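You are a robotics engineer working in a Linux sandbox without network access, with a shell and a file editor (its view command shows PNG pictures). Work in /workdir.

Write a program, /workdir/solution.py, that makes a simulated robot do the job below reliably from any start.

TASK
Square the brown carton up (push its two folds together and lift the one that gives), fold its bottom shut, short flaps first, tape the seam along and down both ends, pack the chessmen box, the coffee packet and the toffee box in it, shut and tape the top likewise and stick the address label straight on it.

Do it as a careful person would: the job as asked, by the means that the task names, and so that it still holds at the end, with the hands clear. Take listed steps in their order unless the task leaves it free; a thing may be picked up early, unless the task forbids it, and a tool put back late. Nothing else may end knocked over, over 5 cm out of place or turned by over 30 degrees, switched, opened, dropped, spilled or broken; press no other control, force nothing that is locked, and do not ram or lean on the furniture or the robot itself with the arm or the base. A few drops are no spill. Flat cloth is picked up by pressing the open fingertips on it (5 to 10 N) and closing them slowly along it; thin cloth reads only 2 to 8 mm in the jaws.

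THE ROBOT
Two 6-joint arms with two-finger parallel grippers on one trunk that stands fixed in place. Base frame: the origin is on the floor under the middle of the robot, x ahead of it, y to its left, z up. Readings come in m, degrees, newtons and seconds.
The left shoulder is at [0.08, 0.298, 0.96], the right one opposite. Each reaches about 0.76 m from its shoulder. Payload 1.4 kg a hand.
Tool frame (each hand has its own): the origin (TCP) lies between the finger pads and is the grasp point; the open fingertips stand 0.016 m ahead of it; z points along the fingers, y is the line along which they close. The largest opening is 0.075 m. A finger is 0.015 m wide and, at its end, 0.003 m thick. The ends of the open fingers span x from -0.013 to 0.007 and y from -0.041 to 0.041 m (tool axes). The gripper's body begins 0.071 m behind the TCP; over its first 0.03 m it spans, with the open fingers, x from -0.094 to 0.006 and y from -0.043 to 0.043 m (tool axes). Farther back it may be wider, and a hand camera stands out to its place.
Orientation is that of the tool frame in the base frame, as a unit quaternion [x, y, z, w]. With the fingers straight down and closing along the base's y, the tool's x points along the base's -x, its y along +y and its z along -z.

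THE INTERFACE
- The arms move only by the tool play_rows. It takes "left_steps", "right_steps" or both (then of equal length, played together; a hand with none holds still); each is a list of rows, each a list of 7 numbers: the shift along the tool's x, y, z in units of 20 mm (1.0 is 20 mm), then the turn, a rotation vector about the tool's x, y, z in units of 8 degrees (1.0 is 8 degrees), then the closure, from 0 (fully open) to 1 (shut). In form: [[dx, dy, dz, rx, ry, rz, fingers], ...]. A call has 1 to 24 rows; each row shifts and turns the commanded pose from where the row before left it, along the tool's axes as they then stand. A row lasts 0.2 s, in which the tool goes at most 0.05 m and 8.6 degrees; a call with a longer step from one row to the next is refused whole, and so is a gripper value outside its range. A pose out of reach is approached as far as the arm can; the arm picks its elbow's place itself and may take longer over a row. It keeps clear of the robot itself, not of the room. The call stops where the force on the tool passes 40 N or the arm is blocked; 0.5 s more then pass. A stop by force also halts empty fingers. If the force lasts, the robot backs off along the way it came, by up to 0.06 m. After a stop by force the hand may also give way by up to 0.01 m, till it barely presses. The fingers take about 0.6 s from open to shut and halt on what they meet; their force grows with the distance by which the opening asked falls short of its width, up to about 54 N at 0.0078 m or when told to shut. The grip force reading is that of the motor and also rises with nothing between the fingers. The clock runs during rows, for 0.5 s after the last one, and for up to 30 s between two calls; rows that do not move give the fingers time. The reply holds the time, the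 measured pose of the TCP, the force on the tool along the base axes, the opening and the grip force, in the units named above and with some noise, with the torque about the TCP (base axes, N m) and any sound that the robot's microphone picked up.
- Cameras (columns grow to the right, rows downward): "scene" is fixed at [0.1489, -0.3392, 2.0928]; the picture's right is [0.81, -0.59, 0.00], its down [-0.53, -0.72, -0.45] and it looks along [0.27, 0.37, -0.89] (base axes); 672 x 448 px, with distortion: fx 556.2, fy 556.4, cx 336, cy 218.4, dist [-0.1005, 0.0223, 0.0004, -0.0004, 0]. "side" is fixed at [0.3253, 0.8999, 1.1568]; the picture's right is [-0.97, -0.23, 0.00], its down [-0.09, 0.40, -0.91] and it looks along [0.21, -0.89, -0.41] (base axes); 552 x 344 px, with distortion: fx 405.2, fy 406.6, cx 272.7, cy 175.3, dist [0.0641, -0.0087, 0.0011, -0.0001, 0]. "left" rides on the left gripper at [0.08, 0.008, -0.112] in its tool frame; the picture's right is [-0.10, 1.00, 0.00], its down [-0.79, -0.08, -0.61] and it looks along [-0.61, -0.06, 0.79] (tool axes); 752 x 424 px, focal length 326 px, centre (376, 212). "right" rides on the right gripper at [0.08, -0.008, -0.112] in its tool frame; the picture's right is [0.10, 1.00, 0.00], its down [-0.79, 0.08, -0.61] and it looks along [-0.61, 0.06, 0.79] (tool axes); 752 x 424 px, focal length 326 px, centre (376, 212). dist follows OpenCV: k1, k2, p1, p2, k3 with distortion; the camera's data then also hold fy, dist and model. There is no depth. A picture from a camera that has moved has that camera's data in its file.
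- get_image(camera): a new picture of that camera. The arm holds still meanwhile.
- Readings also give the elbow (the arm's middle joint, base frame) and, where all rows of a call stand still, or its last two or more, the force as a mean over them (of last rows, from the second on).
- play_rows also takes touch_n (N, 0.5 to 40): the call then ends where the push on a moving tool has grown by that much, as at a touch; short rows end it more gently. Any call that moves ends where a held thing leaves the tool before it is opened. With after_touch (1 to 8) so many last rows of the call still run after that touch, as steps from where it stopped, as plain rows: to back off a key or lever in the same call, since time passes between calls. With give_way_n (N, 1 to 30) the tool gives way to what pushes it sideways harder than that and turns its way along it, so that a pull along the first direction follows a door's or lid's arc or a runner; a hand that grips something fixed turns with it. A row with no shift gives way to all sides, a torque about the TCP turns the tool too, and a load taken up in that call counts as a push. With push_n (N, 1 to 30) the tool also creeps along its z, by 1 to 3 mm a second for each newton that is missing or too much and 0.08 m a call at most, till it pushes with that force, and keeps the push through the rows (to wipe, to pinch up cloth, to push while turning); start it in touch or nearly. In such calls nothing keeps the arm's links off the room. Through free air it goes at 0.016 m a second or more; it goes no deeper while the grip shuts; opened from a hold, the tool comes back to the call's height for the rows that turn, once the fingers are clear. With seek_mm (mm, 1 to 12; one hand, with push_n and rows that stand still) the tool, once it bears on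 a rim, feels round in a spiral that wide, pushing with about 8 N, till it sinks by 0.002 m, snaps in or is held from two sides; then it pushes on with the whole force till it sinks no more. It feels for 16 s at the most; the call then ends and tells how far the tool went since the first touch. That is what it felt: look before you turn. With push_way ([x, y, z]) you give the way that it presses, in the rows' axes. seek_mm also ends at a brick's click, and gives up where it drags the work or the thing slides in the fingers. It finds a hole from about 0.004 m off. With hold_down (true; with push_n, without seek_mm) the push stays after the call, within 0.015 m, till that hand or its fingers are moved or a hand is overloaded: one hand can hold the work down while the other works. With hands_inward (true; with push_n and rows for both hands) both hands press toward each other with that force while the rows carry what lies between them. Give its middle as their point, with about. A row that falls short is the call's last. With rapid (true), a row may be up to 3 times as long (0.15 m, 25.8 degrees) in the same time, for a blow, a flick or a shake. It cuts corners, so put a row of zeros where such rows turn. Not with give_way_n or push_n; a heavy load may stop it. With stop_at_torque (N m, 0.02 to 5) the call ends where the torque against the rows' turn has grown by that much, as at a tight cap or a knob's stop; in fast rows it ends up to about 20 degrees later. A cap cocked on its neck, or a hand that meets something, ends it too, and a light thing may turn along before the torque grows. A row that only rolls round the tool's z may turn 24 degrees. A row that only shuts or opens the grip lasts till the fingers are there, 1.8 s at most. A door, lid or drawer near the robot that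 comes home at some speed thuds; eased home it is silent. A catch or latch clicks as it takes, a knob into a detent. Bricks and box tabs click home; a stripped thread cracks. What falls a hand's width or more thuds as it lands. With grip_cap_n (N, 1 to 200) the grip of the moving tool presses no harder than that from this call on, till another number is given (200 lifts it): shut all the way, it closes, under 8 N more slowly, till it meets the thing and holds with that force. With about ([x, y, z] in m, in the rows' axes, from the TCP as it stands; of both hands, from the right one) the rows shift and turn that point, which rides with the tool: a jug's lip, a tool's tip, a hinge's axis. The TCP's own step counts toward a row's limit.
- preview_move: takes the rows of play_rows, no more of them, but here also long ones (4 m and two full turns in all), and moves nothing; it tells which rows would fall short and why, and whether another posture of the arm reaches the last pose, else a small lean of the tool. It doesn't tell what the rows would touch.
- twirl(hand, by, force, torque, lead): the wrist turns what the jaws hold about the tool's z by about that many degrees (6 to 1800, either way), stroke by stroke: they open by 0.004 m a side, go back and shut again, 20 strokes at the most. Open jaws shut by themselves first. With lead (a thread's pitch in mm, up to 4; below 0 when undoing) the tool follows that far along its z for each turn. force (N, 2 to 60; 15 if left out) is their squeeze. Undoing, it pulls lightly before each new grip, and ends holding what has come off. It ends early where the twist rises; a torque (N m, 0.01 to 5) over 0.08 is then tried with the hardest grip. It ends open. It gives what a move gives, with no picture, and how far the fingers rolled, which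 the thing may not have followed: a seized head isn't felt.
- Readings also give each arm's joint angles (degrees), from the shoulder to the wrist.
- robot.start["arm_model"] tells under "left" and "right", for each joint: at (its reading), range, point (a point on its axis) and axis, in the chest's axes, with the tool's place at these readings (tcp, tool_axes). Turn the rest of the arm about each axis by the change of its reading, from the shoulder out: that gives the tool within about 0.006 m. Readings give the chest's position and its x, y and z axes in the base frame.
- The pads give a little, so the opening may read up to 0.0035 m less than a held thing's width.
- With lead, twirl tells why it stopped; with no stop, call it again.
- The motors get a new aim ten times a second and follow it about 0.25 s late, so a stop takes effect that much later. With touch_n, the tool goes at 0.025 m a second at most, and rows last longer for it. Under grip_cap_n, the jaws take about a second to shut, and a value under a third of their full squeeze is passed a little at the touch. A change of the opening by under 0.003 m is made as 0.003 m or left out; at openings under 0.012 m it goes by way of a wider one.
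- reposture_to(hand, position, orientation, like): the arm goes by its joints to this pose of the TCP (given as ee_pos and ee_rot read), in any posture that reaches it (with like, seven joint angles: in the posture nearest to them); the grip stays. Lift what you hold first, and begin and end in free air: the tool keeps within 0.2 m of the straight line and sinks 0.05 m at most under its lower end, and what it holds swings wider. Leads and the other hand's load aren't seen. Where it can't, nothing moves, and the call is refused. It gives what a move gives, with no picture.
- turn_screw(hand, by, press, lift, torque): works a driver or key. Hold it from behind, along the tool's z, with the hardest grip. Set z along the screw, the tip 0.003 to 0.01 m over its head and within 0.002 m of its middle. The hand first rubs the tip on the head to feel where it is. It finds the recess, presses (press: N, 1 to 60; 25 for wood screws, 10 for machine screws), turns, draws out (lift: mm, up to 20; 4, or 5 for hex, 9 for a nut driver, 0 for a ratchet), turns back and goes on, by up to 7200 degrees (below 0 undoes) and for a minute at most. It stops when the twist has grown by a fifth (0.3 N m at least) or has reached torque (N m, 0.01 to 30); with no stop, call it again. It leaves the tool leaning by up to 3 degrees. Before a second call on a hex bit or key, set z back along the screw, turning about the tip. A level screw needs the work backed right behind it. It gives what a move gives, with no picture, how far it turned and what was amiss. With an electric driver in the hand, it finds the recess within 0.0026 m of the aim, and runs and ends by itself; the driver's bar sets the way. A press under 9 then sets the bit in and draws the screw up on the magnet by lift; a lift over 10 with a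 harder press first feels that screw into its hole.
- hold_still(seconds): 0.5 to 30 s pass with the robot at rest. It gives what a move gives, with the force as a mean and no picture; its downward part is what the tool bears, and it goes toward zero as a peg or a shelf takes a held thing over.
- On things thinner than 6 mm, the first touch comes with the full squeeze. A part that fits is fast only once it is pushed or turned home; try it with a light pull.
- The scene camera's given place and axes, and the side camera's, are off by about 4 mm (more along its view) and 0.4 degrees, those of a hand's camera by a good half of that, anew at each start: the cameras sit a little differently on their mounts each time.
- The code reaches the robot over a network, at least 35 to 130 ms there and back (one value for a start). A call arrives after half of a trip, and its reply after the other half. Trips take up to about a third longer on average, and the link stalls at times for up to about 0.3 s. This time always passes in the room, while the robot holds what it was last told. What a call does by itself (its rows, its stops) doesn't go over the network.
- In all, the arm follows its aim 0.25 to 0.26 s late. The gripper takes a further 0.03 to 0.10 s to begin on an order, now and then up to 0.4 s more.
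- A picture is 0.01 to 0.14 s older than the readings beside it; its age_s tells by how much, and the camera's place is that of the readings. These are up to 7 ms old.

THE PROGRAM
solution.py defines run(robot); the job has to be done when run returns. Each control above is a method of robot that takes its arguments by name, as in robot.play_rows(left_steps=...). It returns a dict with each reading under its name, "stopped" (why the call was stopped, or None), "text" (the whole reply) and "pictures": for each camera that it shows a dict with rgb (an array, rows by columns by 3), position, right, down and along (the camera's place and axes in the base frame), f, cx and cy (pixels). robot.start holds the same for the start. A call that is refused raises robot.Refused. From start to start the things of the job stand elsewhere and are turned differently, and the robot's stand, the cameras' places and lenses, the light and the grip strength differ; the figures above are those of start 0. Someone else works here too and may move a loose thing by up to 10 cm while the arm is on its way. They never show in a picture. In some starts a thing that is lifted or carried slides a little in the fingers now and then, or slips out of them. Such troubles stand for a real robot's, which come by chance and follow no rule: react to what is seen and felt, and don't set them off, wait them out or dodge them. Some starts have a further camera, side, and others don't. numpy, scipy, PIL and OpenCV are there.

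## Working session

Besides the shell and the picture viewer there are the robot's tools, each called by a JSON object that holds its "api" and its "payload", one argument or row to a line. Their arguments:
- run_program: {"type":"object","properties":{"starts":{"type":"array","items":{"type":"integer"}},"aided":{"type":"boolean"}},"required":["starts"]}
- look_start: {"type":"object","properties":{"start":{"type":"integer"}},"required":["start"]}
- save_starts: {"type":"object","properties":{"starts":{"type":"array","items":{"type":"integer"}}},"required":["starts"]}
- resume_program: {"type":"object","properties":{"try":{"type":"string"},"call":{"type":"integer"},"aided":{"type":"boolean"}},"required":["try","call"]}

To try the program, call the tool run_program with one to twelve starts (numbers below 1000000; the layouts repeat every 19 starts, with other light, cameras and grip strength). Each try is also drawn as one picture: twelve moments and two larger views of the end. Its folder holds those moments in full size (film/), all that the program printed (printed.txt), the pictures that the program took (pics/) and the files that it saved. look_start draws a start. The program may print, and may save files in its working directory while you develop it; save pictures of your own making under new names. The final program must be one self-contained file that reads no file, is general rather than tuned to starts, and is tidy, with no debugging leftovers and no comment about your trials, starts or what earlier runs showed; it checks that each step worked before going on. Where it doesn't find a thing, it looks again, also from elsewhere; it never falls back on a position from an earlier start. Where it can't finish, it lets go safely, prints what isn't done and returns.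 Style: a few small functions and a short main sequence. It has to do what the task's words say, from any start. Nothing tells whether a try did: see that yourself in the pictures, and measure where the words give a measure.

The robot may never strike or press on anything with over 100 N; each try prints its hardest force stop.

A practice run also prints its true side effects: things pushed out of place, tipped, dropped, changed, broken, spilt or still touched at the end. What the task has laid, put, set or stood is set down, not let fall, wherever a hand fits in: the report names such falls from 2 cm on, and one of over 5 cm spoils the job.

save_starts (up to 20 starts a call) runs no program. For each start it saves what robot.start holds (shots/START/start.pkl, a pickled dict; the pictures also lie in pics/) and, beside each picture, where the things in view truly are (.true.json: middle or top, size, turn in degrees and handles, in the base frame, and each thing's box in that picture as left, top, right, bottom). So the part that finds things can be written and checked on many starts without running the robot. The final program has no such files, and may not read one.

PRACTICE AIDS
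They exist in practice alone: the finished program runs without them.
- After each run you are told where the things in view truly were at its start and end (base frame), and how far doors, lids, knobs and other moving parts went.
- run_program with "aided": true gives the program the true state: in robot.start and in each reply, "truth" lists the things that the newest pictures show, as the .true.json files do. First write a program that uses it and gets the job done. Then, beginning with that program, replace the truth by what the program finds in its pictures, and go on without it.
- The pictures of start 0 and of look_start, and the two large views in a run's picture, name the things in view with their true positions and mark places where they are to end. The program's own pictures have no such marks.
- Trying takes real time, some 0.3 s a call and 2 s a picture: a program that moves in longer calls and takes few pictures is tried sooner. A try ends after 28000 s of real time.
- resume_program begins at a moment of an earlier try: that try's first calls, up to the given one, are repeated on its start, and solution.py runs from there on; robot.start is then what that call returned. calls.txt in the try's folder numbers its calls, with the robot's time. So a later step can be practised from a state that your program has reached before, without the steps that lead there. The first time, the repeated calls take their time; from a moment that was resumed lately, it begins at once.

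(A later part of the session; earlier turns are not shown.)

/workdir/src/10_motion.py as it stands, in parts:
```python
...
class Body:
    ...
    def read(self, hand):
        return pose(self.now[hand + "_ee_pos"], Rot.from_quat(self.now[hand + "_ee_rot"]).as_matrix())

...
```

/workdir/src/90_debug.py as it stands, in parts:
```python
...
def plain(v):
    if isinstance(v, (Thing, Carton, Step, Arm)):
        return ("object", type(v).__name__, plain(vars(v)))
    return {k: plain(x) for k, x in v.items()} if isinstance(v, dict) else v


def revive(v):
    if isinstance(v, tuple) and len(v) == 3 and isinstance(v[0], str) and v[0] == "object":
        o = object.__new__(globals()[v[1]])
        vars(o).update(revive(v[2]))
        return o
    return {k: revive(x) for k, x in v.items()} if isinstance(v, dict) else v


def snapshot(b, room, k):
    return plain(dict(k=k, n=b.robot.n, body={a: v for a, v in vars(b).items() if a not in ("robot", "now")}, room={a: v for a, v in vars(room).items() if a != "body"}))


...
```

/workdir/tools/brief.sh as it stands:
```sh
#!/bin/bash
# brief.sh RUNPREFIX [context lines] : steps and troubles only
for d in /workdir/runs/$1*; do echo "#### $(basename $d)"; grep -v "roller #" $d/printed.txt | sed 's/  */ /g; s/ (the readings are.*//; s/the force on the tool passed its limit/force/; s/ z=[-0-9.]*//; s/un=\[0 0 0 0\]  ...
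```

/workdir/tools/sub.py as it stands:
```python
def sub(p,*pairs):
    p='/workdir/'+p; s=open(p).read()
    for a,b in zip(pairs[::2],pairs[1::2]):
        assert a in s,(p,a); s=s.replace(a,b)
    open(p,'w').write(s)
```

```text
  see #325 carton met=0.93/1 [0.41  0.111 0.794] yaw=48.4 z=1.00 a=92 un=[90 90 90 90] ov=[1 2 1 1] err=[-2  2  1] 0.9 a-1
 held #327 [0.412 0.109 0.793] yaw=47.5 z=1.00 a=93 un=[90 90 90 90] ov=[1 1 1 0] | r [-2  0  1] 0d F=[ 0 -1  2] o=2.5 
  see #334 carton met=0.89/1 [0.388 0.247 0.794] yaw=49.1 z=1.00 a=91 un=[90 90 90 90] ov=[2 2 1 0] err=[-3  2  1] 1.6 a-1
 gripped #343  | r [-1 -2  3] 1d F=[-1  0  1] o=58.7 
 put #346  | r [ 5  7 15] 3d F=[-3 -4  4] o=55.2 
 gripped #360  | l [-2 -1  0] 0d F=[1 0 1] o=55.0 
  see #367 carton met=0.73/1 [0.387 0.247 0.794] yaw=49.7 z=1.00 a=91 un=[90 90 90 90] ov=[1 2 1 0] err=[-4  2  1] 2.2 a-1
 down #369 [0.39  0.247 0.793] yaw=48.6 z=1.00 a=93 un=[90 90 90 90] ov=[1 1 1 0] | l [-1 -2  0] 0d F=[-2  0  2] o=55.0 
Traceback (most recent call last):
  File "solution.py", line 2178, in run
    work(b, room, state["k"] if state else 0, last)
  File "solution.py", line 2012, in work
    if not attempt(b, room, step):
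  File "solution.py", line 2001, in attempt
    step(b, room)
  File "solution.py", line 1703, in pack
    return stow(b, room, name)
  File "solution.py", line 1675, in stow
    b.move(left=[inside(across, floor + 0.03), inside(0, floor + 0.045), inside(0, 0.09), inside(0, 0.18)], speed=0.08)
  File "solution.py", line 242, in move
    self.play({h: t + t[-1:] * rest for h, t in tracks.items()})
  File "solution.py", line 219, in play
    self.now = self.robot.play_rows(**rows, **options)
  File "solution.py", line 2122, in call
    self.states[self.n] = pickle.dumps(snapshot(*self.owner, None))
_pickle.PicklingError: Can't pickle <class '<run_path>.Thing'>: import of module '<run_path>' failed


Traceback (most recent call last):
  File "solution.py", line 2182, in run
    pickle.dump({**robot.states, robot.n: pickle.dumps(snapshot(b, room, None))}, open("states.pkl", "wb"))
                                          ~~~~~~~~~~~~^^^^^^^^^^^^^^^^^^^^^^^^^
_pickle.PicklingError: Can't pickle <class '<run_path>.Thing'>: import of module '<run_path>' failed

start 86: the program crashed; ended at 689 s after 394 calls; force stops 0; side effects: none; picture: runs/084_start86/film.png
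truly, at the start (base frame, m): brown carton middle [0.387, 0.3, 0.742], turned -86.0 degrees; chessmen box middle [0.609, 0.174, 0.761], turned -97.0 degrees; brown carton inside top [0.343, 0.297, 0.818], turned -86.0 degrees; coffee packet middle [0.342, -0.224, 0.76], turned 165.0 degrees; toffee box middle [0.606, -0.026, 0.757], turned -44.0 degrees; address label middle [0.446, -0.039, 0.815], turned -87.0 degrees; brown carton left wall middle [0.384, 0.335, 0.748], turned to 2.0 degrees (shut 90.0, open 0.0); brown carton left bottom flap middle [0.3, 0.329, 0.748], turned to 0.0 degrees (shut 90.0, open 0.0); brown carton front bottom flap middle [0.298, 0.294, 0.742], turned to 0.0 degrees (shut 90.0, open 0.0); brown carton left top flap middle [0.469, 0.342, 0.748], turned to 0.0 degrees (shut 90.0, open 0.0); brown carton front top flap middle [0.476, 0.307, 0.742], turned to 0.0 degrees (shut 90.0, open 0.0); brown carton back wall middle [0.398, 0.151, 0.751], turned to 178.0 degrees (shut 90.0, open 0.0); brown carton back bottom flap middle [0.31, 0.144, 0.751], turned to 0.0 degrees (shut 90.0, open 0.0); brown carton right wall middle [0.401, 0.115, 0.744], turned to 2.0 degrees (shut 90.0, open 0.0); brown carton back top flap middle [0.487, 0.157, 0.751], turned to 0.0 degrees (shut 90.0, open 0.0); red tape gun middle [0.544, 0.538, 0.769], turned -5.0 degrees
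truly, at the end (base frame, m): brown carton middle [0.441, 0.237, 0.792], turned -134.0 degrees; chessmen box middle [0.356, 0.292, 0.768], turned -134.0 degrees; brown carton inside top [0.386, 0.29, 0.748], turned -134.0 degrees; coffee packet middle [0.342, -0.224, 0.76], turned 165.0 degrees; toffee box middle [0.643, 0.0, 0.757], turned -30.0 degrees; address label middle [0.446, -0.039, 0.815], turned -87.0 degrees; brown carton back bottom flap middle [0.354, 0.313, 0.742], turned to 90.2 degrees (shut 90.0, open 0.0); brown carton back wall middle [0.327, 0.339, 0.792], turned to 92.2 degrees (shut 90.0, open 0.0); brown carton front bottom flap middle [0.414, 0.263, 0.742], turned to 90.2 degrees (shut 90.0, open 0.0); brown carton left bottom flap middle [0.436, 0.34, 0.746], turned to 89.9 degrees (shut 90.0, open 0.0); brown carton right bottom flap middle [0.332, 0.235, 0.746], turned to 89.9 degrees (shut 90.0, open 0.0); brown carton back top flap middle [0.327, 0.339, 0.881], turned to 0.6 degrees (shut 90.0, open 0.0); brown carton left wall middle [0.461, 0.369, 0.792], turned to 87.8 degrees (shut 90.0, open 0.0); brown carton right wall middle [0.307, 0.207, 0.792], turned to 87.8 degrees (shut 90.0, open 0.0); brown carton front top flap middle [0.441, 0.237, 0.881], turned to 1.3 degrees (shut 90.0, open 0.0); brown carton left top flap middle [0.461, 0.368, 0.877], turned to 1.2 degrees (shut 90.0, open 0.0)
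truly, parts that move: brown carton left wall turns from 90 (shut) to 0 (open) degrees: 2 at the start, 2 to 135 on the way, 87.8 at the end; brown carton left bottom flap turns from 90 (shut) to 0 (open) degrees: 0 at the start, 0 to 145 on the way, 89.9 at the end; brown carton front bottom flap turns from 90 (shut) to 0 (open) degrees: 0 at the start, -0.1 to 90.3 on the way, 90.2 at the end; brown carton left top flap turns from 90 (shut) to 0 (open) degrees: 0 at the start, 0 to 2.8 on the way, 1.2 at the end; brown carton front top flap turns from 90 (shut) to 0 (open) degrees: 0 at the start, -1.7 to 8.9 on the way, 1.3 at the end; brown carton back wall turns from 90 (shut) to 0 (open) degrees: 178 at the start, 45 to 178 on the way, 92.2 at the end; brown carton back bottom flap turns from 90 (shut) to 0 (open) degrees: 0 at the start, -11.3 to 90.3 on the way, 90.2 at the end; brown carton right wall turns from 90 (shut) to 0 (open) degrees: 2 at the start, 2 to 135 on the way, 87.8 at the end
z=1.00 a=91 un=[90 90 90 90] ov=[1 1 0 0] err=[-1 -1  1] 0.7 a-1
  see #342 coffee met=0.25/3 [ 0.34  -0.224  0.76 ] yaw=-14 err=[-2  0  0] 1.5
  bring right 0 [0.399 0.143 0.794] yaw=44.3 z=1.00 a=91 un=[90 90 90 90] ov=[1 1 0 0] -> [0.38 0.28] (1.0, 0.04)
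  see #347 carton met=0.86/1 [0.399 0.143 0.794] yaw=43.6 z=1.00 a=91 un=[90 90 90 90] ov=[2 1 0 0] err=[-1  0  1] -0.0 a-1
 held #349 [0.402 0.142 0.793] yaw=43.6 z=1.00 a=92 un=[90 90 90 90] ov=[2 1 1 0] | r [0 1 1] 0d F=[0 0 0] o=2.5 
  see #356 carton met=0.91/1 [0.383 0.285 0.794] yaw=45.0 z=1.00 a=91 un=[90 90 90 90] ov=[2 2 1 0] err=[-2  2  1] 0.7 a-1
 gripped #366  | l [-2  1  3] 0d F=[-6  1  0] o=57.0 
 put #369  | l [2 0 9] 0d F=[-4  3  7] o=54.9 
 gripped #385  | l [1 1 2] 0d F=[0 0 1] o=54.9 
  see #391 carton met=0.79/1 [0.383 0.287 0.794] yaw=44.7 z=1.00 a=91 un=[90 90 90 90] ov=[2 2 1 0] err=[-2  3  1] 0.4 a-1
 down #393 [0.385 0.284 0.793] yaw=44.7 z=1.00 a=92 un=[90 90 90 90] ov=[1 1 1 0] | l [-1  1  2] 1d F=[0 0 0] o=54.9 
Traceback (most recent call last):
  File "solution.py", line 2178, in run
    work(b, room, state["k"] if state else 0, last)
  File "solution.py", line 2012, in work
    if not attempt(b, room, step):
  File "solution.py", line 2001, in attempt
    step(b, room)
  File "solution.py", line 1703, in pack
    return stow(b, room, name)
  File "solution.py", line 1675, in stow
    b.move(left=[inside(across, floor + 0.03), inside(0, floor + 0.045), inside(0, 0.09), inside(0, 0.18)], speed=0.08)
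  File "solution.py", line 242, in move
    self.play({h: t + t[-1:] * rest for h, t in tracks.items()})
  File "solution.py", line 219, in play
    self.now = self.robot.play_rows(**rows, **options)
  File "solution.py", line 2122, in call
    self.states[self.n] = pickle.dumps(snapshot(*self.owner, None))
_pickle.PicklingError: Can't pickle <class '<run_path>.Thing'>: import of module '<run_path>' failed


Traceback (most recent call last):
  File "solution.py", line 2182, in run
    pickle.dump({**robot.states, robot.n: pickle.dumps(snapshot(b, room, None))}, open("states.pkl", "wb"))
                                          ~~~~~~~~~~~~^^^^^^^^^^^^^^^^^^^^^^^^^
_pickle.PicklingError: Can't pickle <class '<run_path>.Thing'>: import of module '<run_path>' failed

start 88: the program crashed; ended at 652 s after 379 calls; force stops 0; side effects: parcel back top is still touched; picture: runs/084_start88/film.png
truly, at the start (base frame, m): brown carton middle [0.475, 0.29, 0.742], turned -90.0 degrees; chessmen box middle [0.583, -0.146, 0.761], turned -99.0 degrees; brown carton inside top [0.43, 0.29, 0.818], turned -90.0 degrees; coffee packet middle [0.706, -0.194, 0.76], turned 79.0 degrees; toffee box middle [0.708, -0.083, 0.757], turned -9.0 degrees; address label middle [0.405, -0.155, 0.815], turned -90.0 degrees; brown carton back bottom flap middle [0.386, 0.14, 0.751], turned to 0.0 degrees (shut 90.0, open 0.0); brown carton right bottom flap middle [0.39, 0.105, 0.744], turned to -0.0 degrees (shut 90.0, open 0.0); brown carton front bottom flap middle [0.386, 0.29, 0.742], turned to 0.0 degrees (shut 90.0, open 0.0); brown carton left bottom flap middle [0.39, 0.325, 0.748], turned to 0.0 degrees (shut 90.0, open 0.0); brown carton back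 wall middle [0.475, 0.14, 0.751], turned to 178.0 degrees (shut 90.0, open 0.0); brown carton right wall middle [0.475, 0.105, 0.744], turned to 2.0 degrees (shut 90.0, open 0.0); brown carton left wall middle [0.475, 0.325, 0.748], turned to 2.0 degrees (shut 90.0, open 0.0); label feeder middle [0.431, -0.155, 0.777], turned -90.0 degrees; brown carton back top flap middle [0.564, 0.14, 0.751], turned to 0.0 degrees (shut 90.0, open 0.0); brown carton right top flap middle [0.56, 0.105, 0.744], turned to -0.0 degrees (shut 90.0, open 0.0)
truly, at the end (base frame, m): brown carton middle [0.444, 0.2, 0.792], turned -132.0 degrees; chessmen box middle [0.357, 0.25, 0.768], turned 49.0 degrees; coffee packet middle [0.706, -0.194, 0.76], turned 79.0 degrees; toffee box middle [0.708, -0.083, 0.757], turned -9.0 degrees; address label middle [0.405, -0.155, 0.815], turned -90.0 degrees; brown carton back bottom flap middle [0.353, 0.271, 0.742], turned to 90.2 degrees (shut 90.0, open 0.0); brown carton back wall middle [0.325, 0.297, 0.792], turned to 92.6 degrees (shut 90.0, open 0.0); brown carton front bottom flap middle [0.415, 0.225, 0.742], turned to 90.2 degrees (shut 90.0, open 0.0); brown carton left bottom flap middle [0.434, 0.302, 0.746], turned to 89.9 degrees (shut 90.0, open 0.0); brown carton right bottom flap middle [0.334, 0.194, 0.746], turned to 89.9 degrees (shut 90.0, open 0.0); brown carton back top flap middle [0.325, 0.296, 0.881], turned to 1.1 degrees (shut 90.0, open 0.0); brown carton left wall middle [0.458, 0.332, 0.792], turned to 87.4 degrees (shut 90.0, open 0.0); brown carton right wall middle [0.31, 0.164, 0.792], turned to 87.4 degrees (shut 90.0, open 0.0); brown carton front top flap middle [0.443, 0.2, 0.881], turned to 1.3 degrees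 (shut 90.0, open 0.0); brown carton left top flap middle [0.458, 0.331, 0.877], turned to 1.3 degrees (shut 90.0, open 0.0); brown carton right top flap middle [0.31, 0.164, 0.877], turned to -0.0 degrees (shut 90.0, open 0.0)
truly, parts that move: brown carton back bottom flap turns from 90 (shut) to 0 (open) degrees: 0 at the start, -11 to 90.3 on the way, 90.2 at the end; brown carton right bottom flap turns from 90 (shut) to 0 (open) degrees: -0 at the start, -0 to 98.7 on the way, 89.9 at the end; brown carton front bottom flap turns from 90 (shut) to 0 (open) degrees: 0 at the start, 0 to 90.4 on the way, 90.2 at the end; brown carton left bottom flap turns from 90 (shut) to 0 (open) degrees: 0 at the start, -0.5 to 156.4 on the way, 89.9 at the end; brown carton back wall turns from 90 (shut) to 0 (open) degrees: 178 at the start, 45 to 178 on the way, 92.6 at the end; brown carton right wall turns from 90 (shut) to 0 (open) degrees: 2 at the start, 2 to 135 on the way, 87.4 at the end; brown carton left wall turns from 90 (shut) to 0 (open) degrees: 2 at the start, 2 to 135 on the way, 87.4 at the end; brown carton back top flap turns from 90 (shut) to 0 (open) degrees: 0 at the start, -3.6 to 5 on the way, 1.1 at the end
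.109 0.794] yaw=48.9 z=1.00 a=91 un=[90 90 90 90] ov=[2 2 1 1] -> [0.38 0.24] (1.0, 0.04)
  see #334 carton met=0.95/1 [0.397 0.108 0.794] yaw=48.4 z=1.00 a=92 un=[90 90 90 90] ov=[2 2 1 1] err=[-5  0  1] 0.4 a-1
 held #336 [0.402 0.109 0.793] yaw=48.0 z=1.00 a=93 un=[90 92 90 90] ov=[2 1 1 0] | r [2 2 2] 0d F=[-1 -1 -1] o=2.6 
  see #343 carton met=0.96/1 [0.379 0.249 0.794] yaw=48.9 z=1.00 a=92 un=[90 90 90 90] ov=[2 2 2 1] err=[-6  2  1] 1.1 a-1
  see #350 chessm met=0.94/1 [ 0.579 -0.157  0.761] yaw=-99 err=[ -4 -11   0] -0.2
 gripped #352  | r [0 2 2] 0d F=[-5 -1  1] o=54.9 
 put #355  | r [2 3 4] 1d F=[-2 -2  0] o=54.9 
  see #361 chessm met=0.94/1 [0.522 0.047 0.761] yaw=-139 err=[-10  -2   0] 0.3
 gripped #369  | l [2 1 0] 0d F=[ 4 -3  2] o=54.9 
  see #376 carton met=0.80/1 [0.379 0.249 0.794] yaw=48.4 z=1.00 a=92 un=[90 90 90 90] ov=[2 2 2 0] err=[-5  1  1] 0.5 a-1
 down #378 [0.384 0.247 0.793] yaw=47.8 z=1.00 a=93 un=[90 90 90 90] ov=[1 1 1 0] | l [ 2 -1  3] 1d F=[-2  1  7] o=54.9 
Traceback (most recent call last):
  File "solution.py", line 2178, in run
    work(b, room, state["k"] if state else 0, last)
  File "solution.py", line 2012, in work
    if not attempt(b, room, step):
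  File "solution.py", line 2001, in attempt
    step(b, room)
  File "solution.py", line 1703, in pack
    return stow(b, room, name)
  File "solution.py", line 1675, in stow
    b.move(left=[inside(across, floor + 0.03), inside(0, floor + 0.045), inside(0, 0.09), inside(0, 0.18)], speed=0.08)
  File "solution.py", line 242, in move
    self.play({h: t + t[-1:] * rest for h, t in tracks.items()})
  File "solution.py", line 219, in play
    self.now = self.robot.play_rows(**rows, **options)
  File "solution.py", line 2122, in call
    self.states[self.n] = pickle.dumps(snapshot(*self.owner, None))
_pickle.PicklingError: Can't pickle <class '<run_path>.Thing'>: import of module '<run_path>' failed


Traceback (most recent call last):
  File "solution.py", line 2182, in run
    pickle.dump({**robot.states, robot.n: pickle.dumps(snapshot(b, room, None))}, open("states.pkl", "wb"))
                                          ~~~~~~~~~~~~^^^^^^^^^^^^^^^^^^^^^^^^^
_pickle.PicklingError: Can't pickle <class '<run_path>.Thing'>: import of module '<run_path>' failed

start 89: the program crashed; ended at 734 s after 438 calls; force stops 0; side effects: none; picture: runs/084_start89/film.png
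truly, at the start (base frame, m): brown carton middle [0.458, 0.29, 0.742], turned -99.0 degrees; chessmen box middle [0.437, -0.001, 0.761], turned 173.0 degrees; brown carton inside top [0.414, 0.297, 0.818], turned -99.0 degrees; coffee packet middle [0.569, -0.125, 0.76], turned 24.0 degrees; toffee box middle [0.449, -0.171, 0.757], turned 67.0 degrees; address label middle [0.256, -0.09, 0.815], turned -79.0 degrees; brown carton front bottom flap middle [0.37, 0.304, 0.742], turned to 0.0 degrees (shut 90.0, open 0.0); brown carton back bottom flap middle [0.346, 0.156, 0.751], turned to 0.0 degrees (shut 90.0, open 0.0); brown carton left bottom flap middle [0.38, 0.338, 0.748], turned to 0.0 degrees (shut 90.0, open 0.0); brown carton right bottom flap middle [0.345, 0.12, 0.744], turned to -0.0 degrees (shut 90.0, open 0.0); brown carton back wall middle [0.434, 0.142, 0.751], turned to 178.0 degrees (shut 90.0, open 0.0); brown carton left wall middle [0.464, 0.324, 0.748], turned to 2.0 degrees (shut 90.0, open 0.0); brown carton front top flap middle [0.546, 0.275, 0.742], turned to 0.0 degrees (shut 90.0, open 0.0); brown carton left top flap middle [0.548, 0.311, 0.748], turned to 0.0 degrees (shut 90.0, open 0.0); brown carton back top flap middle [0.522, 0.127, 0.751], turned to 0.0 degrees (shut 90.0, open 0.0); label feeder middle [0.281, -0.085, 0.777], turned -79.0 degrees
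truly, at the end (base frame, m): brown carton middle [0.461, 0.238, 0.792], turned -132.0 degrees; chessmen box middle [0.373, 0.284, 0.768], turned -131.0 degrees; brown carton inside top [0.403, 0.288, 0.748], turned -132.0 degrees; coffee packet middle [0.569, -0.125, 0.76], turned 24.0 degrees; toffee box middle [0.449, -0.171, 0.757], turned 67.0 degrees; address label middle [0.256, -0.09, 0.815], turned -79.0 degrees; brown carton back bottom flap middle [0.37, 0.309, 0.742], turned to 90.2 degrees (shut 90.0, open 0.0); brown carton back wall middle [0.342, 0.335, 0.792], turned to 92.5 degrees (shut 90.0, open 0.0); brown carton front bottom flap middle [0.432, 0.263, 0.742], turned to 90.2 degrees (shut 90.0, open 0.0); brown carton left bottom flap middle [0.451, 0.34, 0.746], turned to 89.9 degrees (shut 90.0, open 0.0); brown carton back top flap middle [0.342, 0.335, 0.881], turned to -0.3 degrees (shut 90.0, open 0.0); brown carton right wall middle [0.327, 0.203, 0.792], turned to 87.5 degrees (shut 90.0, open 0.0); brown carton left wall middle [0.475, 0.37, 0.792], turned to 87.5 degrees (shut 90.0, open 0.0); brown carton front top flap middle [0.46, 0.238, 0.881], turned to 1.5 degrees (shut 90.0, open 0.0); brown carton left top flap middle [0.475, 0.369, 0.877], turned to 1.2 degrees (shut 90.0, open 0.0); brown carton right top flap middle [0.327, 0.202, 0.877], turned to -0.0 degrees (shut 90.0, open 0.0)
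truly, parts that move: brown carton front bottom flap turns from 90 (shut) to 0 (open) degrees: 0 at the start, -0.6 to 90.3 on the way, 90.2 at the end; brown carton back bottom flap turns from 90 (shut) to 0 (open) degrees: 0 at the start, -11 to 90.4 on the way, 90.2 at the end; brown carton left bottom flap turns from 90 (shut) to 0 (open) degrees: 0 at the start, 0 to 150.4 on the way, 89.9 at the end; brown carton right bottom flap turns from 90 (shut) to 0 (open) degrees: -0 at the start, -0 to 99.7 on the way, 89.9 at the end; brown carton back wall turns from 90 (shut) to 0 (open) degrees: 178 at the start, 45 to 178 on the way, 92.5 at the end; brown carton left wall turns from 90 (shut) to 0 (open) degrees: 2 at the start, 2 to 135 on the way, 87.5 at the end; brown carton front top flap turns from 90 (shut) to 0 (open) degrees: 0 at the start, -0.6 to 16.9 on the way, 1.5 at the end; brown carton left top flap turns from 90 (shut) to 0 (open) degrees: 0 at the start, 0 to 2.4 on the way, 1.2 at the end
et=0.10/3 [ 0.279 -0.24   0.761] yaw=-1 err=[0 0 0] -0.6
  see #389 toffee met=0.00/3 [ 0.447 -0.173  0.757] yaw=71 err=[-2 -2  0] 3.6
  bring right 0 [0.418 0.15  0.794] yaw=49.0 z=1.00 a=92 un=[90 90 90 90] ov=[1 2 1 1] -> [0.4  0.28] (1.0, 0.04)
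  see #394 carton met=0.89/1 [0.419 0.148 0.794] yaw=48.6 z=1.00 a=92 un=[90 90 90 90] ov=[1 2 0 1] err=[ 0 -1  1] -0.1 a-1
 held #396 [0.42  0.149 0.793] yaw=48.9 z=1.00 a=92 un=[90 90 90 90] ov=[1 1 0 0] | r [-1 -1  0] 0d F=[-1 -1  1] o=2.6 
  see #403 carton met=0.88/1 [0.4   0.289 0.794] yaw=48.9 z=1.00 a=91 un=[90 90 90 90] ov=[2 3 1 1] err=[-1  2  1] 0.5 a-2
 gripped #412  | r [-1 -1  1] 0d F=[0 0 1] o=54.9 
 put #415  | r [0 0 2] 0d F=[-1 -1  0] o=54.9 
 gripped #429  | l [ 1 -2  1] 0d F=[0 0 2] o=54.9 
  see #435 carton met=0.83/1 [0.4   0.285 0.794] yaw=48.6 z=1.00 a=92 un=[90 90 90 90] ov=[2 3 1 1] err=[-1 -1  1] 0.2 a-0
 down #437 [0.401 0.286 0.793] yaw=48.4 z=1.00 a=92 un=[90 90 90 90] ov=[2 1 0 0] | l [ 3 -1  2] 0d F=[ 0  0 -1] o=54.9 
Traceback (most recent call last):
  File "solution.py", line 2178, in run
    work(b, room, state["k"] if state else 0, last)
  File "solution.py", line 2012, in work
    if not attempt(b, room, step):
  File "solution.py", line 2001, in attempt
    step(b, room)
  File "solution.py", line 1703, in pack
    return stow(b, room, name)
  File "solution.py", line 1675, in stow
    b.move(left=[inside(across, floor + 0.03), inside(0, floor + 0.045), inside(0, 0.09), inside(0, 0.18)], speed=0.08)
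  File "solution.py", line 242, in move
    self.play({h: t + t[-1:] * rest for h, t in tracks.items()})
  File "solution.py", line 219, in play
    self.now = self.robot.play_rows(**rows, **options)
  File "solution.py", line 2122, in call
    self.states[self.n] = pickle.dumps(snapshot(*self.owner, None))
_pickle.PicklingError: Can't pickle <class '<run_path>.Thing'>: import of module '<run_path>' failed


Traceback (most recent call last):
  File "solution.py", line 2182, in run
    pickle.dump({**robot.states, robot.n: pickle.dumps(snapshot(b, room, None))}, open("states.pkl", "wb"))
                                          ~~~~~~~~~~~~^^^^^^^^^^^^^^^^^^^^^^^^^
_pickle.PicklingError: Can't pickle <class '<run_path>.Thing'>: import of module '<run_path>' failed

start 93: the program crashed; ended at 741 s after 418 calls; force stops 0; side effects: parcel back top is still touched; picture: runs/084_start93/film.png
truly, at the start (base frame, m): brown carton middle [0.382, 0.293, 0.742], turned -80.0 degrees; chessmen box middle [0.572, -0.091, 0.761], turned 110.0 degrees; brown carton inside top [0.338, 0.285, 0.818], turned -80.0 degrees; coffee packet middle [0.538, -0.286, 0.76], turned -136.0 degrees; toffee box middle [0.618, 0.232, 0.757], turned 152.0 degrees; address label middle [0.374, -0.084, 0.815], turned -121.0 degrees; brown carton front bottom flap middle [0.295, 0.277, 0.742], turned to 0.0 degrees (shut 90.0, open 0.0); brown carton left bottom flap middle [0.292, 0.312, 0.748], turned to 0.0 degrees (shut 90.0, open 0.0); brown carton back bottom flap middle [0.321, 0.13, 0.751], turned to 0.0 degrees (shut 90.0, open 0.0); brown carton left wall middle [0.376, 0.328, 0.748], turned to 2.0 degrees (shut 90.0, open 0.0); brown carton back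 wall middle [0.409, 0.145, 0.751], turned to 178.0 degrees (shut 90.0, open 0.0); brown carton front top flap middle [0.469, 0.309, 0.742], turned to 0.0 degrees (shut 90.0, open 0.0); brown carton left top flap middle [0.459, 0.343, 0.748], turned to 0.0 degrees (shut 90.0, open 0.0); brown carton back top flap middle [0.496, 0.161, 0.751], turned to 0.0 degrees (shut 90.0, open 0.0); brown carton right top flap middle [0.498, 0.126, 0.744], turned to -0.0 degrees (shut 90.0, open 0.0); label feeder middle [0.396, -0.097, 0.777], turned -121.0 degrees
truly, at the end (base frame, m): brown carton middle [0.449, 0.223, 0.792], turned -132.0 degrees; chessmen box middle [0.366, 0.277, 0.768], turned 50.0 degrees; coffee packet middle [0.538, -0.286, 0.76], turned -136.0 degrees; toffee box middle [0.603, 0.357, 0.757], turned 150.0 degrees; address label middle [0.374, -0.084, 0.815], turned -121.0 degrees; brown carton back bottom flap middle [0.363, 0.299, 0.742], turned to 90.2 degrees (shut 90.0, open 0.0); brown carton back wall middle [0.334, 0.324, 0.792], turned to 90.3 degrees (shut 90.0, open 0.0); brown carton front bottom flap middle [0.421, 0.248, 0.742], turned to 90.2 degrees (shut 90.0, open 0.0); brown carton left bottom flap middle [0.441, 0.329, 0.746], turned to 89.9 degrees (shut 90.0, open 0.0); brown carton right bottom flap middle [0.343, 0.219, 0.746], turned to 89.9 degrees (shut 90.0, open 0.0); brown carton back top flap middle [0.335, 0.324, 0.881], turned to 1.0 degrees (shut 90.0, open 0.0); brown carton left wall middle [0.466, 0.357, 0.792], turned to 89.7 degrees (shut 90.0, open 0.0); brown carton right wall middle [0.317, 0.19, 0.792], turned to 89.7 degrees (shut 90.0, open 0.0); brown carton front top flap middle [0.449, 0.223, 0.881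], turned to 1.5 degrees (shut 90.0, open 0.0); brown carton left top flap middle [0.465, 0.357, 0.877], turned to 1.2 degrees (shut 90.0, open 0.0); brown carton right top flap middle [0.318, 0.19, 0.877], turned to 0.0 degrees (shut 90.0, open 0.0)
truly, parts that move: brown carton front bottom flap turns from 90 (shut) to 0 (open) degrees: 0 at the start, -0.4 to 90.6 on the way, 90.2 at the end; brown carton left bottom flap turns from 90 (shut) to 0 (open) degrees: 0 at the start, 0 to 149.8 on the way, 89.9 at the end; brown carton back bottom flap turns from 90 (shut) to 0 (open) degrees: 0 at the start, -10.1 to 90.3 on the way, 90.2 at the end; brown carton left wall turns from 90 (shut) to 0 (open) degrees: 2 at the start, 2 to 135 on the way, 89.7 at the end; brown carton back wall turns from 90 (shut) to 0 (open) degrees: 178 at the start, 45 to 178 on the way, 90.3 at the end; brown carton front top flap turns from 90 (shut) to 0 (open) degrees: 0 at the start, -1.7 to 8.1 on the way, 1.5 at the end; brown carton left top flap turns from 90 (shut) to 0 (open) degrees: 0 at the start, 0 to 3.9 on the way, 1.2 at the end; brown carton back top flap turns from 90 (shut) to 0 (open) degrees: 0 at the start, -3 to 4.3 on the way, 1 at the end
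et=1.00/1 [ 0.538 -0.277  0.76 ] yaw=45 err=[0 9 0] 0.8
  bring right 0 [0.409 0.137 0.794] yaw=48.5 z=1.00 a=89 un=[90 90 90 90] ov=[0 2 1 1] -> [0.39 0.27] (1.0, 0.04)
  see #372 carton met=0.96/1 [0.409 0.136 0.794] yaw=48.2 z=1.00 a=90 un=[90 90 90 90] ov=[2 3 1 1] err=[0 3 1] 0.2 a-1
 held #374 [0.411 0.133 0.793] yaw=48.0 z=1.00 a=90 un=[90 90 90 90] ov=[1 1 1 0] | r [ 0 -1  0] 0d F=[-1 -1  0] o=2.5 
  see #381 carton met=0.99/1 [0.391 0.277 0.794] yaw=48.8 z=1.00 a=90 un=[90 90 90 90] ov=[2 3 2 1] err=[-1  4  1] 0.9 a-0
  see #388 chessm met=0.89/1 [ 0.569 -0.073  0.761] yaw=-72 err=[-3 18  0] -2.1
 gripped #390  | l [-1 -1  3] 0d F=[-1  0  1] o=55.5 
 put #393  | l [ 0 -2  4] 0d F=[1 1 0] o=55.3 
 gripped #408  | l [ 0 -1  2] 0d F=[ 3 -2  1] o=55.0 
  see #415 carton met=0.82/1 [0.392 0.279 0.794] yaw=49.4 z=1.00 a=90 un=[90 90 90 90] ov=[2 3 2 1] err=[0 6 1] 1.5 a-0
 down #417 [0.392 0.273 0.793] yaw=47.9 z=1.00 a=90 un=[90 90 90 90] ov=[2 1 1 0] | l [ 0 -2  3] 0d F=[-1  0  0] o=55.0 
Traceback (most recent call last):
  File "solution.py", line 2178, in run
    work(b, room, state["k"] if state else 0, last)
  File "solution.py", line 2012, in work
    if not attempt(b, room, step):
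  File "solution.py", line 2001, in attempt
    step(b, room)
  File "solution.py", line 1703, in pack
    return stow(b, room, name)
  File "solution.py", line 1675, in stow
    b.move(left=[inside(across, floor + 0.03), inside(0, floor + 0.045), inside(0, 0.09), inside(0, 0.18)], speed=0.08)
  File "solution.py", line 242, in move
    self.play({h: t + t[-1:] * rest for h, t in tracks.items()})
  File "solution.py", line 219, in play
    self.now = self.robot.play_rows(**rows, **options)
  File "solution.py", line 2122, in call
    self.states[self.n] = pickle.dumps(snapshot(*self.owner, None))
_pickle.PicklingError: Can't pickle <class '<run_path>.Thing'>: import of module '<run_path>' failed


Traceback (most recent call last):
  File "solution.py", line 2182, in run
    pickle.dump({**robot.states, robot.n: pickle.dumps(snapshot(b, room, None))}, open("states.pkl", "wb"))
                                          ~~~~~~~~~~~~^^^^^^^^^^^^^^^^^^^^^^^^^
_pickle.PicklingError: Can't pickle <class '<run_path>.Thing'>: import of module '<run_path>' failed
```

```bash
cd /workdir; cat > /tmp/e.py <<'E'
exec(open('/workdir/tools/sub.py').read())
sub('src/90_debug.py','''    return {k: plain(x) for k, x in v.items()} if isinstance(v, dict) else v''','''    return {k: plain(x) for k, x in v.items()} if isinstance(v, dict) else type(v)(map(plain, v)) if isinstance(v, (list, tuple)) else v''',
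'''    return {k: revive(x) for k, x in v.items()} if isinstance(v, dict) else v''','''    return {k: revive(x) for k, x in v.items()} if isinstance(v, dict) else type(v)(map(revive, v)) if isinstance(v, (list, tuple)) else v''',
'''    return plain(dict(k=k, n=b.robot.n, body={a: v for a, v in vars(b).items() if a not in ("robot", "now")}, room={a: v for a, v in vars(room).items() if a != "body"}))''',
'''    s = plain(dict(k=k, n=b.robot.n, body={a: v for a, v in vars(b).items() if a not in ("robot", "now")}, room={a: v for a, v in vars(room).items() if a != "body"}))
    try:
        pickle.dumps(s)
        return s
    except Exception as e:
        print("no snapshot", e)''')
E
python3 /tmp/e.py; grep -n "labelling" src/60_label.py | cut -c1-200; tools/brief.sh 084 1 14
```

```text
172:            room.labelling = ready_label(b, room)
174:            take_label(b, room, room.labelling)
175:        lay_label(b, room, room.labelling)
176:        wipe_label(b, room, room.labelling)
177:    place, views = MODELS["label"].moved(find(b, room, "carton").pose @ room.labelling.spot), look(b)
#### 084_start66
== 1 plan the work #78 t=189 cpu=22
place work [0.41 0.11] 48 (0.98, 0.1)
place lying [0.43 0.15] 109 (1.0, 0.34)
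place packing [0.39 0.24] 48 (0.96, 0.0)
flat [0.42 0.1 ] -10 0.03 False (1.0, 0.59)
 put #112 | r [0 1 3] 0d F=[-2 0 0] o=54.9 
Trouble: the toffee box has moved
 at step/make_room/shift/pick/confirm/require #125 [50.8, 74.9] 
 self.states[self.n] = pickle.dumps(snapshot(*self.owner, None))
_pickle.PicklingError: Can't pickle <class '<run_path>.Thing'>: import of module '<run_path>' failed
 ~~~~~~~~~~~~^^^^^^^^^^^^^^^^^^^^^^^^^
_pickle.PicklingError: Can't pickle <class '<run_path>.Thing'>: import of module '<run_path>' failed
== 8 pack the chessmen box #362 t=643 cpu=56
#### 084_start68
== 1 plan the work #73 t=175 cpu=22
place work [0.45 0.1 ] 44 (0.86, 0.3)
place lying [0.47 0.1 ] 115 (1.0, 0.24)
place packing [0.43 0.23] 44 (0.36, 0.0)
flat [0.44 0.18] -2 0.12 False (1.0, 0.6)
 (7, 22) #144 [0.45 0.143 0.746] yaw=-87.9 a=2 ov=[0 0 0 0] | l [ -9 -62 31] 18d F=[ 1 2 -1] o=0.0 | r [ 5 65 45] 18d F=[ 9 5 -3] o=75.0 
Trouble: a fingertip slips off its fold
 at step/square/open_up #145 [0.0, 75.0] 
 gun in hand [ 2.1 -0. -4.7 0.2 -0.9 -0. ] 0.9
Trouble: a pose is out of reach
 at step/tape/move/play/order/order #289 [21.8, 75.0] 
 gun in hand [ 2.2 -0.1 -4.4 0.3 -0.6 -0.1] 0.87
Trouble: a pose is out of reach
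 at step/tape/move/play/order/order #331 [21.8, 75.0] 
== 5 shut and tape the bottom #219 t=396 cpu=38
#### 084_start71
== 1 plan the work #72 t=176 cpu=22
place work [0.41 0.12] 48 (0.98, 0.06)
place lying [0.45 0.1 ] 115 (1.0, 0.11)
place packing [0.39 0.25] 48 (0.62, 0.0)
flat [0.42 0.12] -2 0.08 False (1.0, 0.55)
 self.states[self.n] = pickle.dumps(snapshot(*self.owner, None))
_pickle.PicklingError: Can't pickle <class '<run_path>.Thing'>: import of module '<run_path>' failed
 ~~~~~~~~~~~~^^^^^^^^^^^^^^^^^^^^^^^^^
_pickle.PicklingError: Can't pickle <class '<run_path>.Thing'>: import of module '<run_path>' failed
== 8 pack the chessmen box #341 t=620 cpu=54
#### 084_start76
== 1 plan the work #76 t=190 cpu=21
place work [0.4 0.12] 48 (0.88, 0.04)
place lying [0.44 0.15] 109 (1.0, 0.28)
place packing [0.38 0.25] 48 (0.96, 0.0)
flat [0.4 0.26] 6 0.2 False (0.92, 0.74)
 self.states[self.n] = pickle.dumps(snapshot(*self.owner, None))
_pickle.PicklingError: Can't pickle <class '<run_path>.Thing'>: import of module '<run_path>' failed
 ~~~~~~~~~~~~^^^^^^^^^^^^^^^^^^^^^^^^^
_pickle.PicklingError: Can't pickle <class '<run_path>.Thing'>: import of module '<run_path>' failed
== 8 pack the chessmen box #311 t=584 cpu=43
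#### 084_start80
== 1 plan the work #75 t=178 cpu=22
place work [0.4 0.11] 48 (1.0, 0.09)
place lying [0.45 0.09] 109 (1.0, 0.1)
place packing [0.38 0.24] 48 (0.86, 0.0)
flat [0.44 0.12] -2 0.08 False (1.0, 0.57)
 self.states[self.n] = pickle.dumps(snapshot(*self.owner, None))
_pickle.PicklingError: Can't pickle <class '<run_path>.Thing'>: import of module '<run_path>' failed
 ~~~~~~~~~~~~^^^^^^^^^^^^^^^^^^^^^^^^^
_pickle.PicklingError: Can't pickle <class '<run_path>.Thing'>: import of module '<run_path>' failed
== 8 pack the chessmen box #346 t=618 cpu=51
#### 084_start81
== 1 plan the work #81 t=216 cpu=23
place work [0.4 0.13] 44 (0.66, 0.04)
place lying [0.42 0.16] 109 (1.0, 0.3)
place packing [0.38 0.26] 44 (0.91, 0.0)
flat [0.4 0.26] 6 0.2 False (0.81, 0.78)
 see #109 toffee met=0.91/2 [0.463 0.022 0.757] yaw=23 err=[11 -4 0] 1.4
Trouble: the toffee box has moved
 at step/make_room/shift/pick/confirm/require #109 [50.8, 75.0] 
 self.states[self.n] = pickle.dumps(snapshot(*self.owner, None))
_pickle.PicklingError: Can't pickle <class '<run_path>.Thing'>: import of module '<run_path>' failed
 ~~~~~~~~~~~~^^^^^^^^^^^^^^^^^^^^^^^^^
_pickle.PicklingError: Can't pickle <class '<run_path>.Thing'>: import of module '<run_path>' failed
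== 8 pack the chessmen box #363 t=686 cpu=65
#### 084_start83
== 1 plan the work #76 t=180 cpu=22
place work [0.4 0.11] 48 (0.99, 0.09)
place lying [0.44 0.09] 115 (1.0, 0.11)
place packing [0.38 0.24] 48 (0.66, 0.0)
flat [0.42 0.14] 6 0.08 False (1.0, 0.58)
 (7, 22) #150 [0.411 0.143 0.754] yaw=-81.2 a=8 ov=[0 0 0 0] | l [-1 -8 4] 2d F=[-7 22 8] o=0.0 | r [ 2 13 6] 4d F=[ -3 -22 2] o=74.9 
Trouble: stopped in row 9 (left hand): force at 40 N
 at step/square/open_up/push/pair/move/play #151 [0.0, 74.6] 
 self.states[self.n] = pickle.dumps(snapshot(*self.owner, None))
_pickle.PicklingError: Can't pickle <class '<run_path>.Thing'>: import of module '<run_path>' failed
 ~~~~~~~~~~~~^^^^^^^^^^^^^^^^^^^^^^^^^
_pickle.PicklingError: Can't pickle <class '<run_path>.Thing'>: import of module '<run_path>' failed
== 8 pack the chessmen box #355 t=630 cpu=49
#### 084_start84
== 1 plan the work #79 t=201 cpu=22
place work [0.41 0.11] 48 (0.99, 0.1)
place lying [0.46 0.11] 109 (1.0, 0.16)
place packing [0.39 0.24] 48 (0.99, 0.0)
flat [0.42 0.22] -2 0.12 False (1.0, 0.64)
 self.states[self.n] = pickle.dumps(snapshot(*self.owner, None))
_pickle.PicklingError: Can't pickle <class '<run_path>.Thing'>: import of module '<run_path>' failed
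 ~~~~~~~~~~~~^^^^^^^^^^^^^^^^^^^^^^^^^
_pickle.PicklingError: Can't pickle <class '<run_path>.Thing'>: import of module '<run_path>' failed
== 8 pack the chessmen box #313 t=584 cpu=41
#### 084_start86
== 1 plan the work #81 t=203 cpu=22
place work [0.4 0.15] 44 (0.51, 0.13)
place lying [0.4 0.18] 103 (0.98, 0.29)
place packing [0.38 0.28] 44 (1.0, 0.0)
flat [0.4 0.28] 6 0.2 False (0.32, 0.68)
 self.states[self.n] = pickle.dumps(snapshot(*self.owner, None))
_pickle.PicklingError: Can't pickle <class '<run_path>.Thing'>: import of module '<run_path>' failed
 ~~~~~~~~~~~~^^^^^^^^^^^^^^^^^^^^^^^^^
_pickle.PicklingError: Can't pickle <class '<run_path>.Thing'>: import of module '<run_path>' failed
== 8 pack the chessmen box #335 t=617 cpu=55
#### 084_start88
== 1 plan the work #77 t=188 cpu=22
place work [0.4 0.11] 48 (0.99, 0.09)
place lying [0.45 0.1 ] 109 (1.0, 0.12)
place packing [0.38 0.24] 48 (1.0, 0.0)
flat [0.44 0.18] -2 0.12 False (1.0, 0.55)
 see #183 toffee met=0.73/1 [ 0.704 -0.083 0.757] yaw=-13 err=[-4 0 0] -4.5
Trouble: a pose is out of reach
 at step/make_room/shift/pick/move/play/order/order #183 [74.7, 74.6] 
 self.states[self.n] = pickle.dumps(snapshot(*self.owner, None))
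_pickle.PicklingError: Can't pickle <class '<run_path>.Thing'>: import of module '<run_path>' failed
 ~~~~~~~~~~~~^^^^^^^^^^^^^^^^^^^^^^^^^
_pickle.PicklingError: Can't pickle <class '<run_path>.Thing'>: import of module '<run_path>' failed
== 8 pack the chessmen box #322 t=583 cpu=46
#### 084_start89
== 1 plan the work #77 t=184 cpu=22
place work [0.42 0.15] 48 (0.75, 0.13)
place lying [0.46 0.13] 115 (1.0, 0.11)
place packing [0.4 0.28] 48 (0.79, 0.0)
flat [0.42 0.18] -2 0.08 False (1.0, 0.5)
 gripped #250 | l [3 0 2] 0d F=[ 0 -1 1] o=21.9 | r [ -2 -4 -13] 2d F=[-2 0 18] o=74.6 
Trouble: stopped in row 6 (left hand): the held thing left the tool; the commanded pose is now the measured one
 at step/tape/travel/swing/play #252 [0.0, 74.6] 
 self.states[self.n] = pickle.dumps(snapshot(*self.owner, None))
_pickle.PicklingError: Can't pickle <class '<run_path>.Thing'>: import of module '<run_path>' failed
 ~~~~~~~~~~~~^^^^^^^^^^^^^^^^^^^^^^^^^
_pickle.PicklingError: Can't pickle <class '<run_path>.Thing'>: import of module '<run_path>' failed
== 8 pack the chessmen box #382 t=667 cpu=55
#### 084_start93
== 1 plan the work #82 t=216 cpu=22
place work [0.41 0.14] 48 (0.79, 0.06)
place lying [0.42 0.17] 109 (1.0, 0.32)
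place packing [0.39 0.27] 48 (0.84, 0.0)
flat [0.3939 0.2232] 10 0.16 True (0.79, 0.12)
 gripped #239 | l [ 1 -1 2] 0d F=[-1 -1 2] o=21.7 | r [ -2 0 -13] 2d F=[-2 -1 20] o=75.0 
Trouble: left hand out of reach, approached as far as the arm can: row 18 (row 18: the arm would meet the other arm; short by 0.036 m and 1.0 degrees)
 at step/tape/travel/swing/play #242 [21.7, 75.0] 
 self.states[self.n] = pickle.dumps(snapshot(*self.owner, None))
_pickle.PicklingError: Can't pickle <class '<run_path>.Thing'>: import of module '<run_path>' failed
 ~~~~~~~~~~~~^^^^^^^^^^^^^^^^^^^^^^^^^
_pickle.PicklingError: Can't pickle <class '<run_path>.Thing'>: import of module '<run_path>' failed
== 8 pack the chessmen box #360 t=670 cpu=49
```

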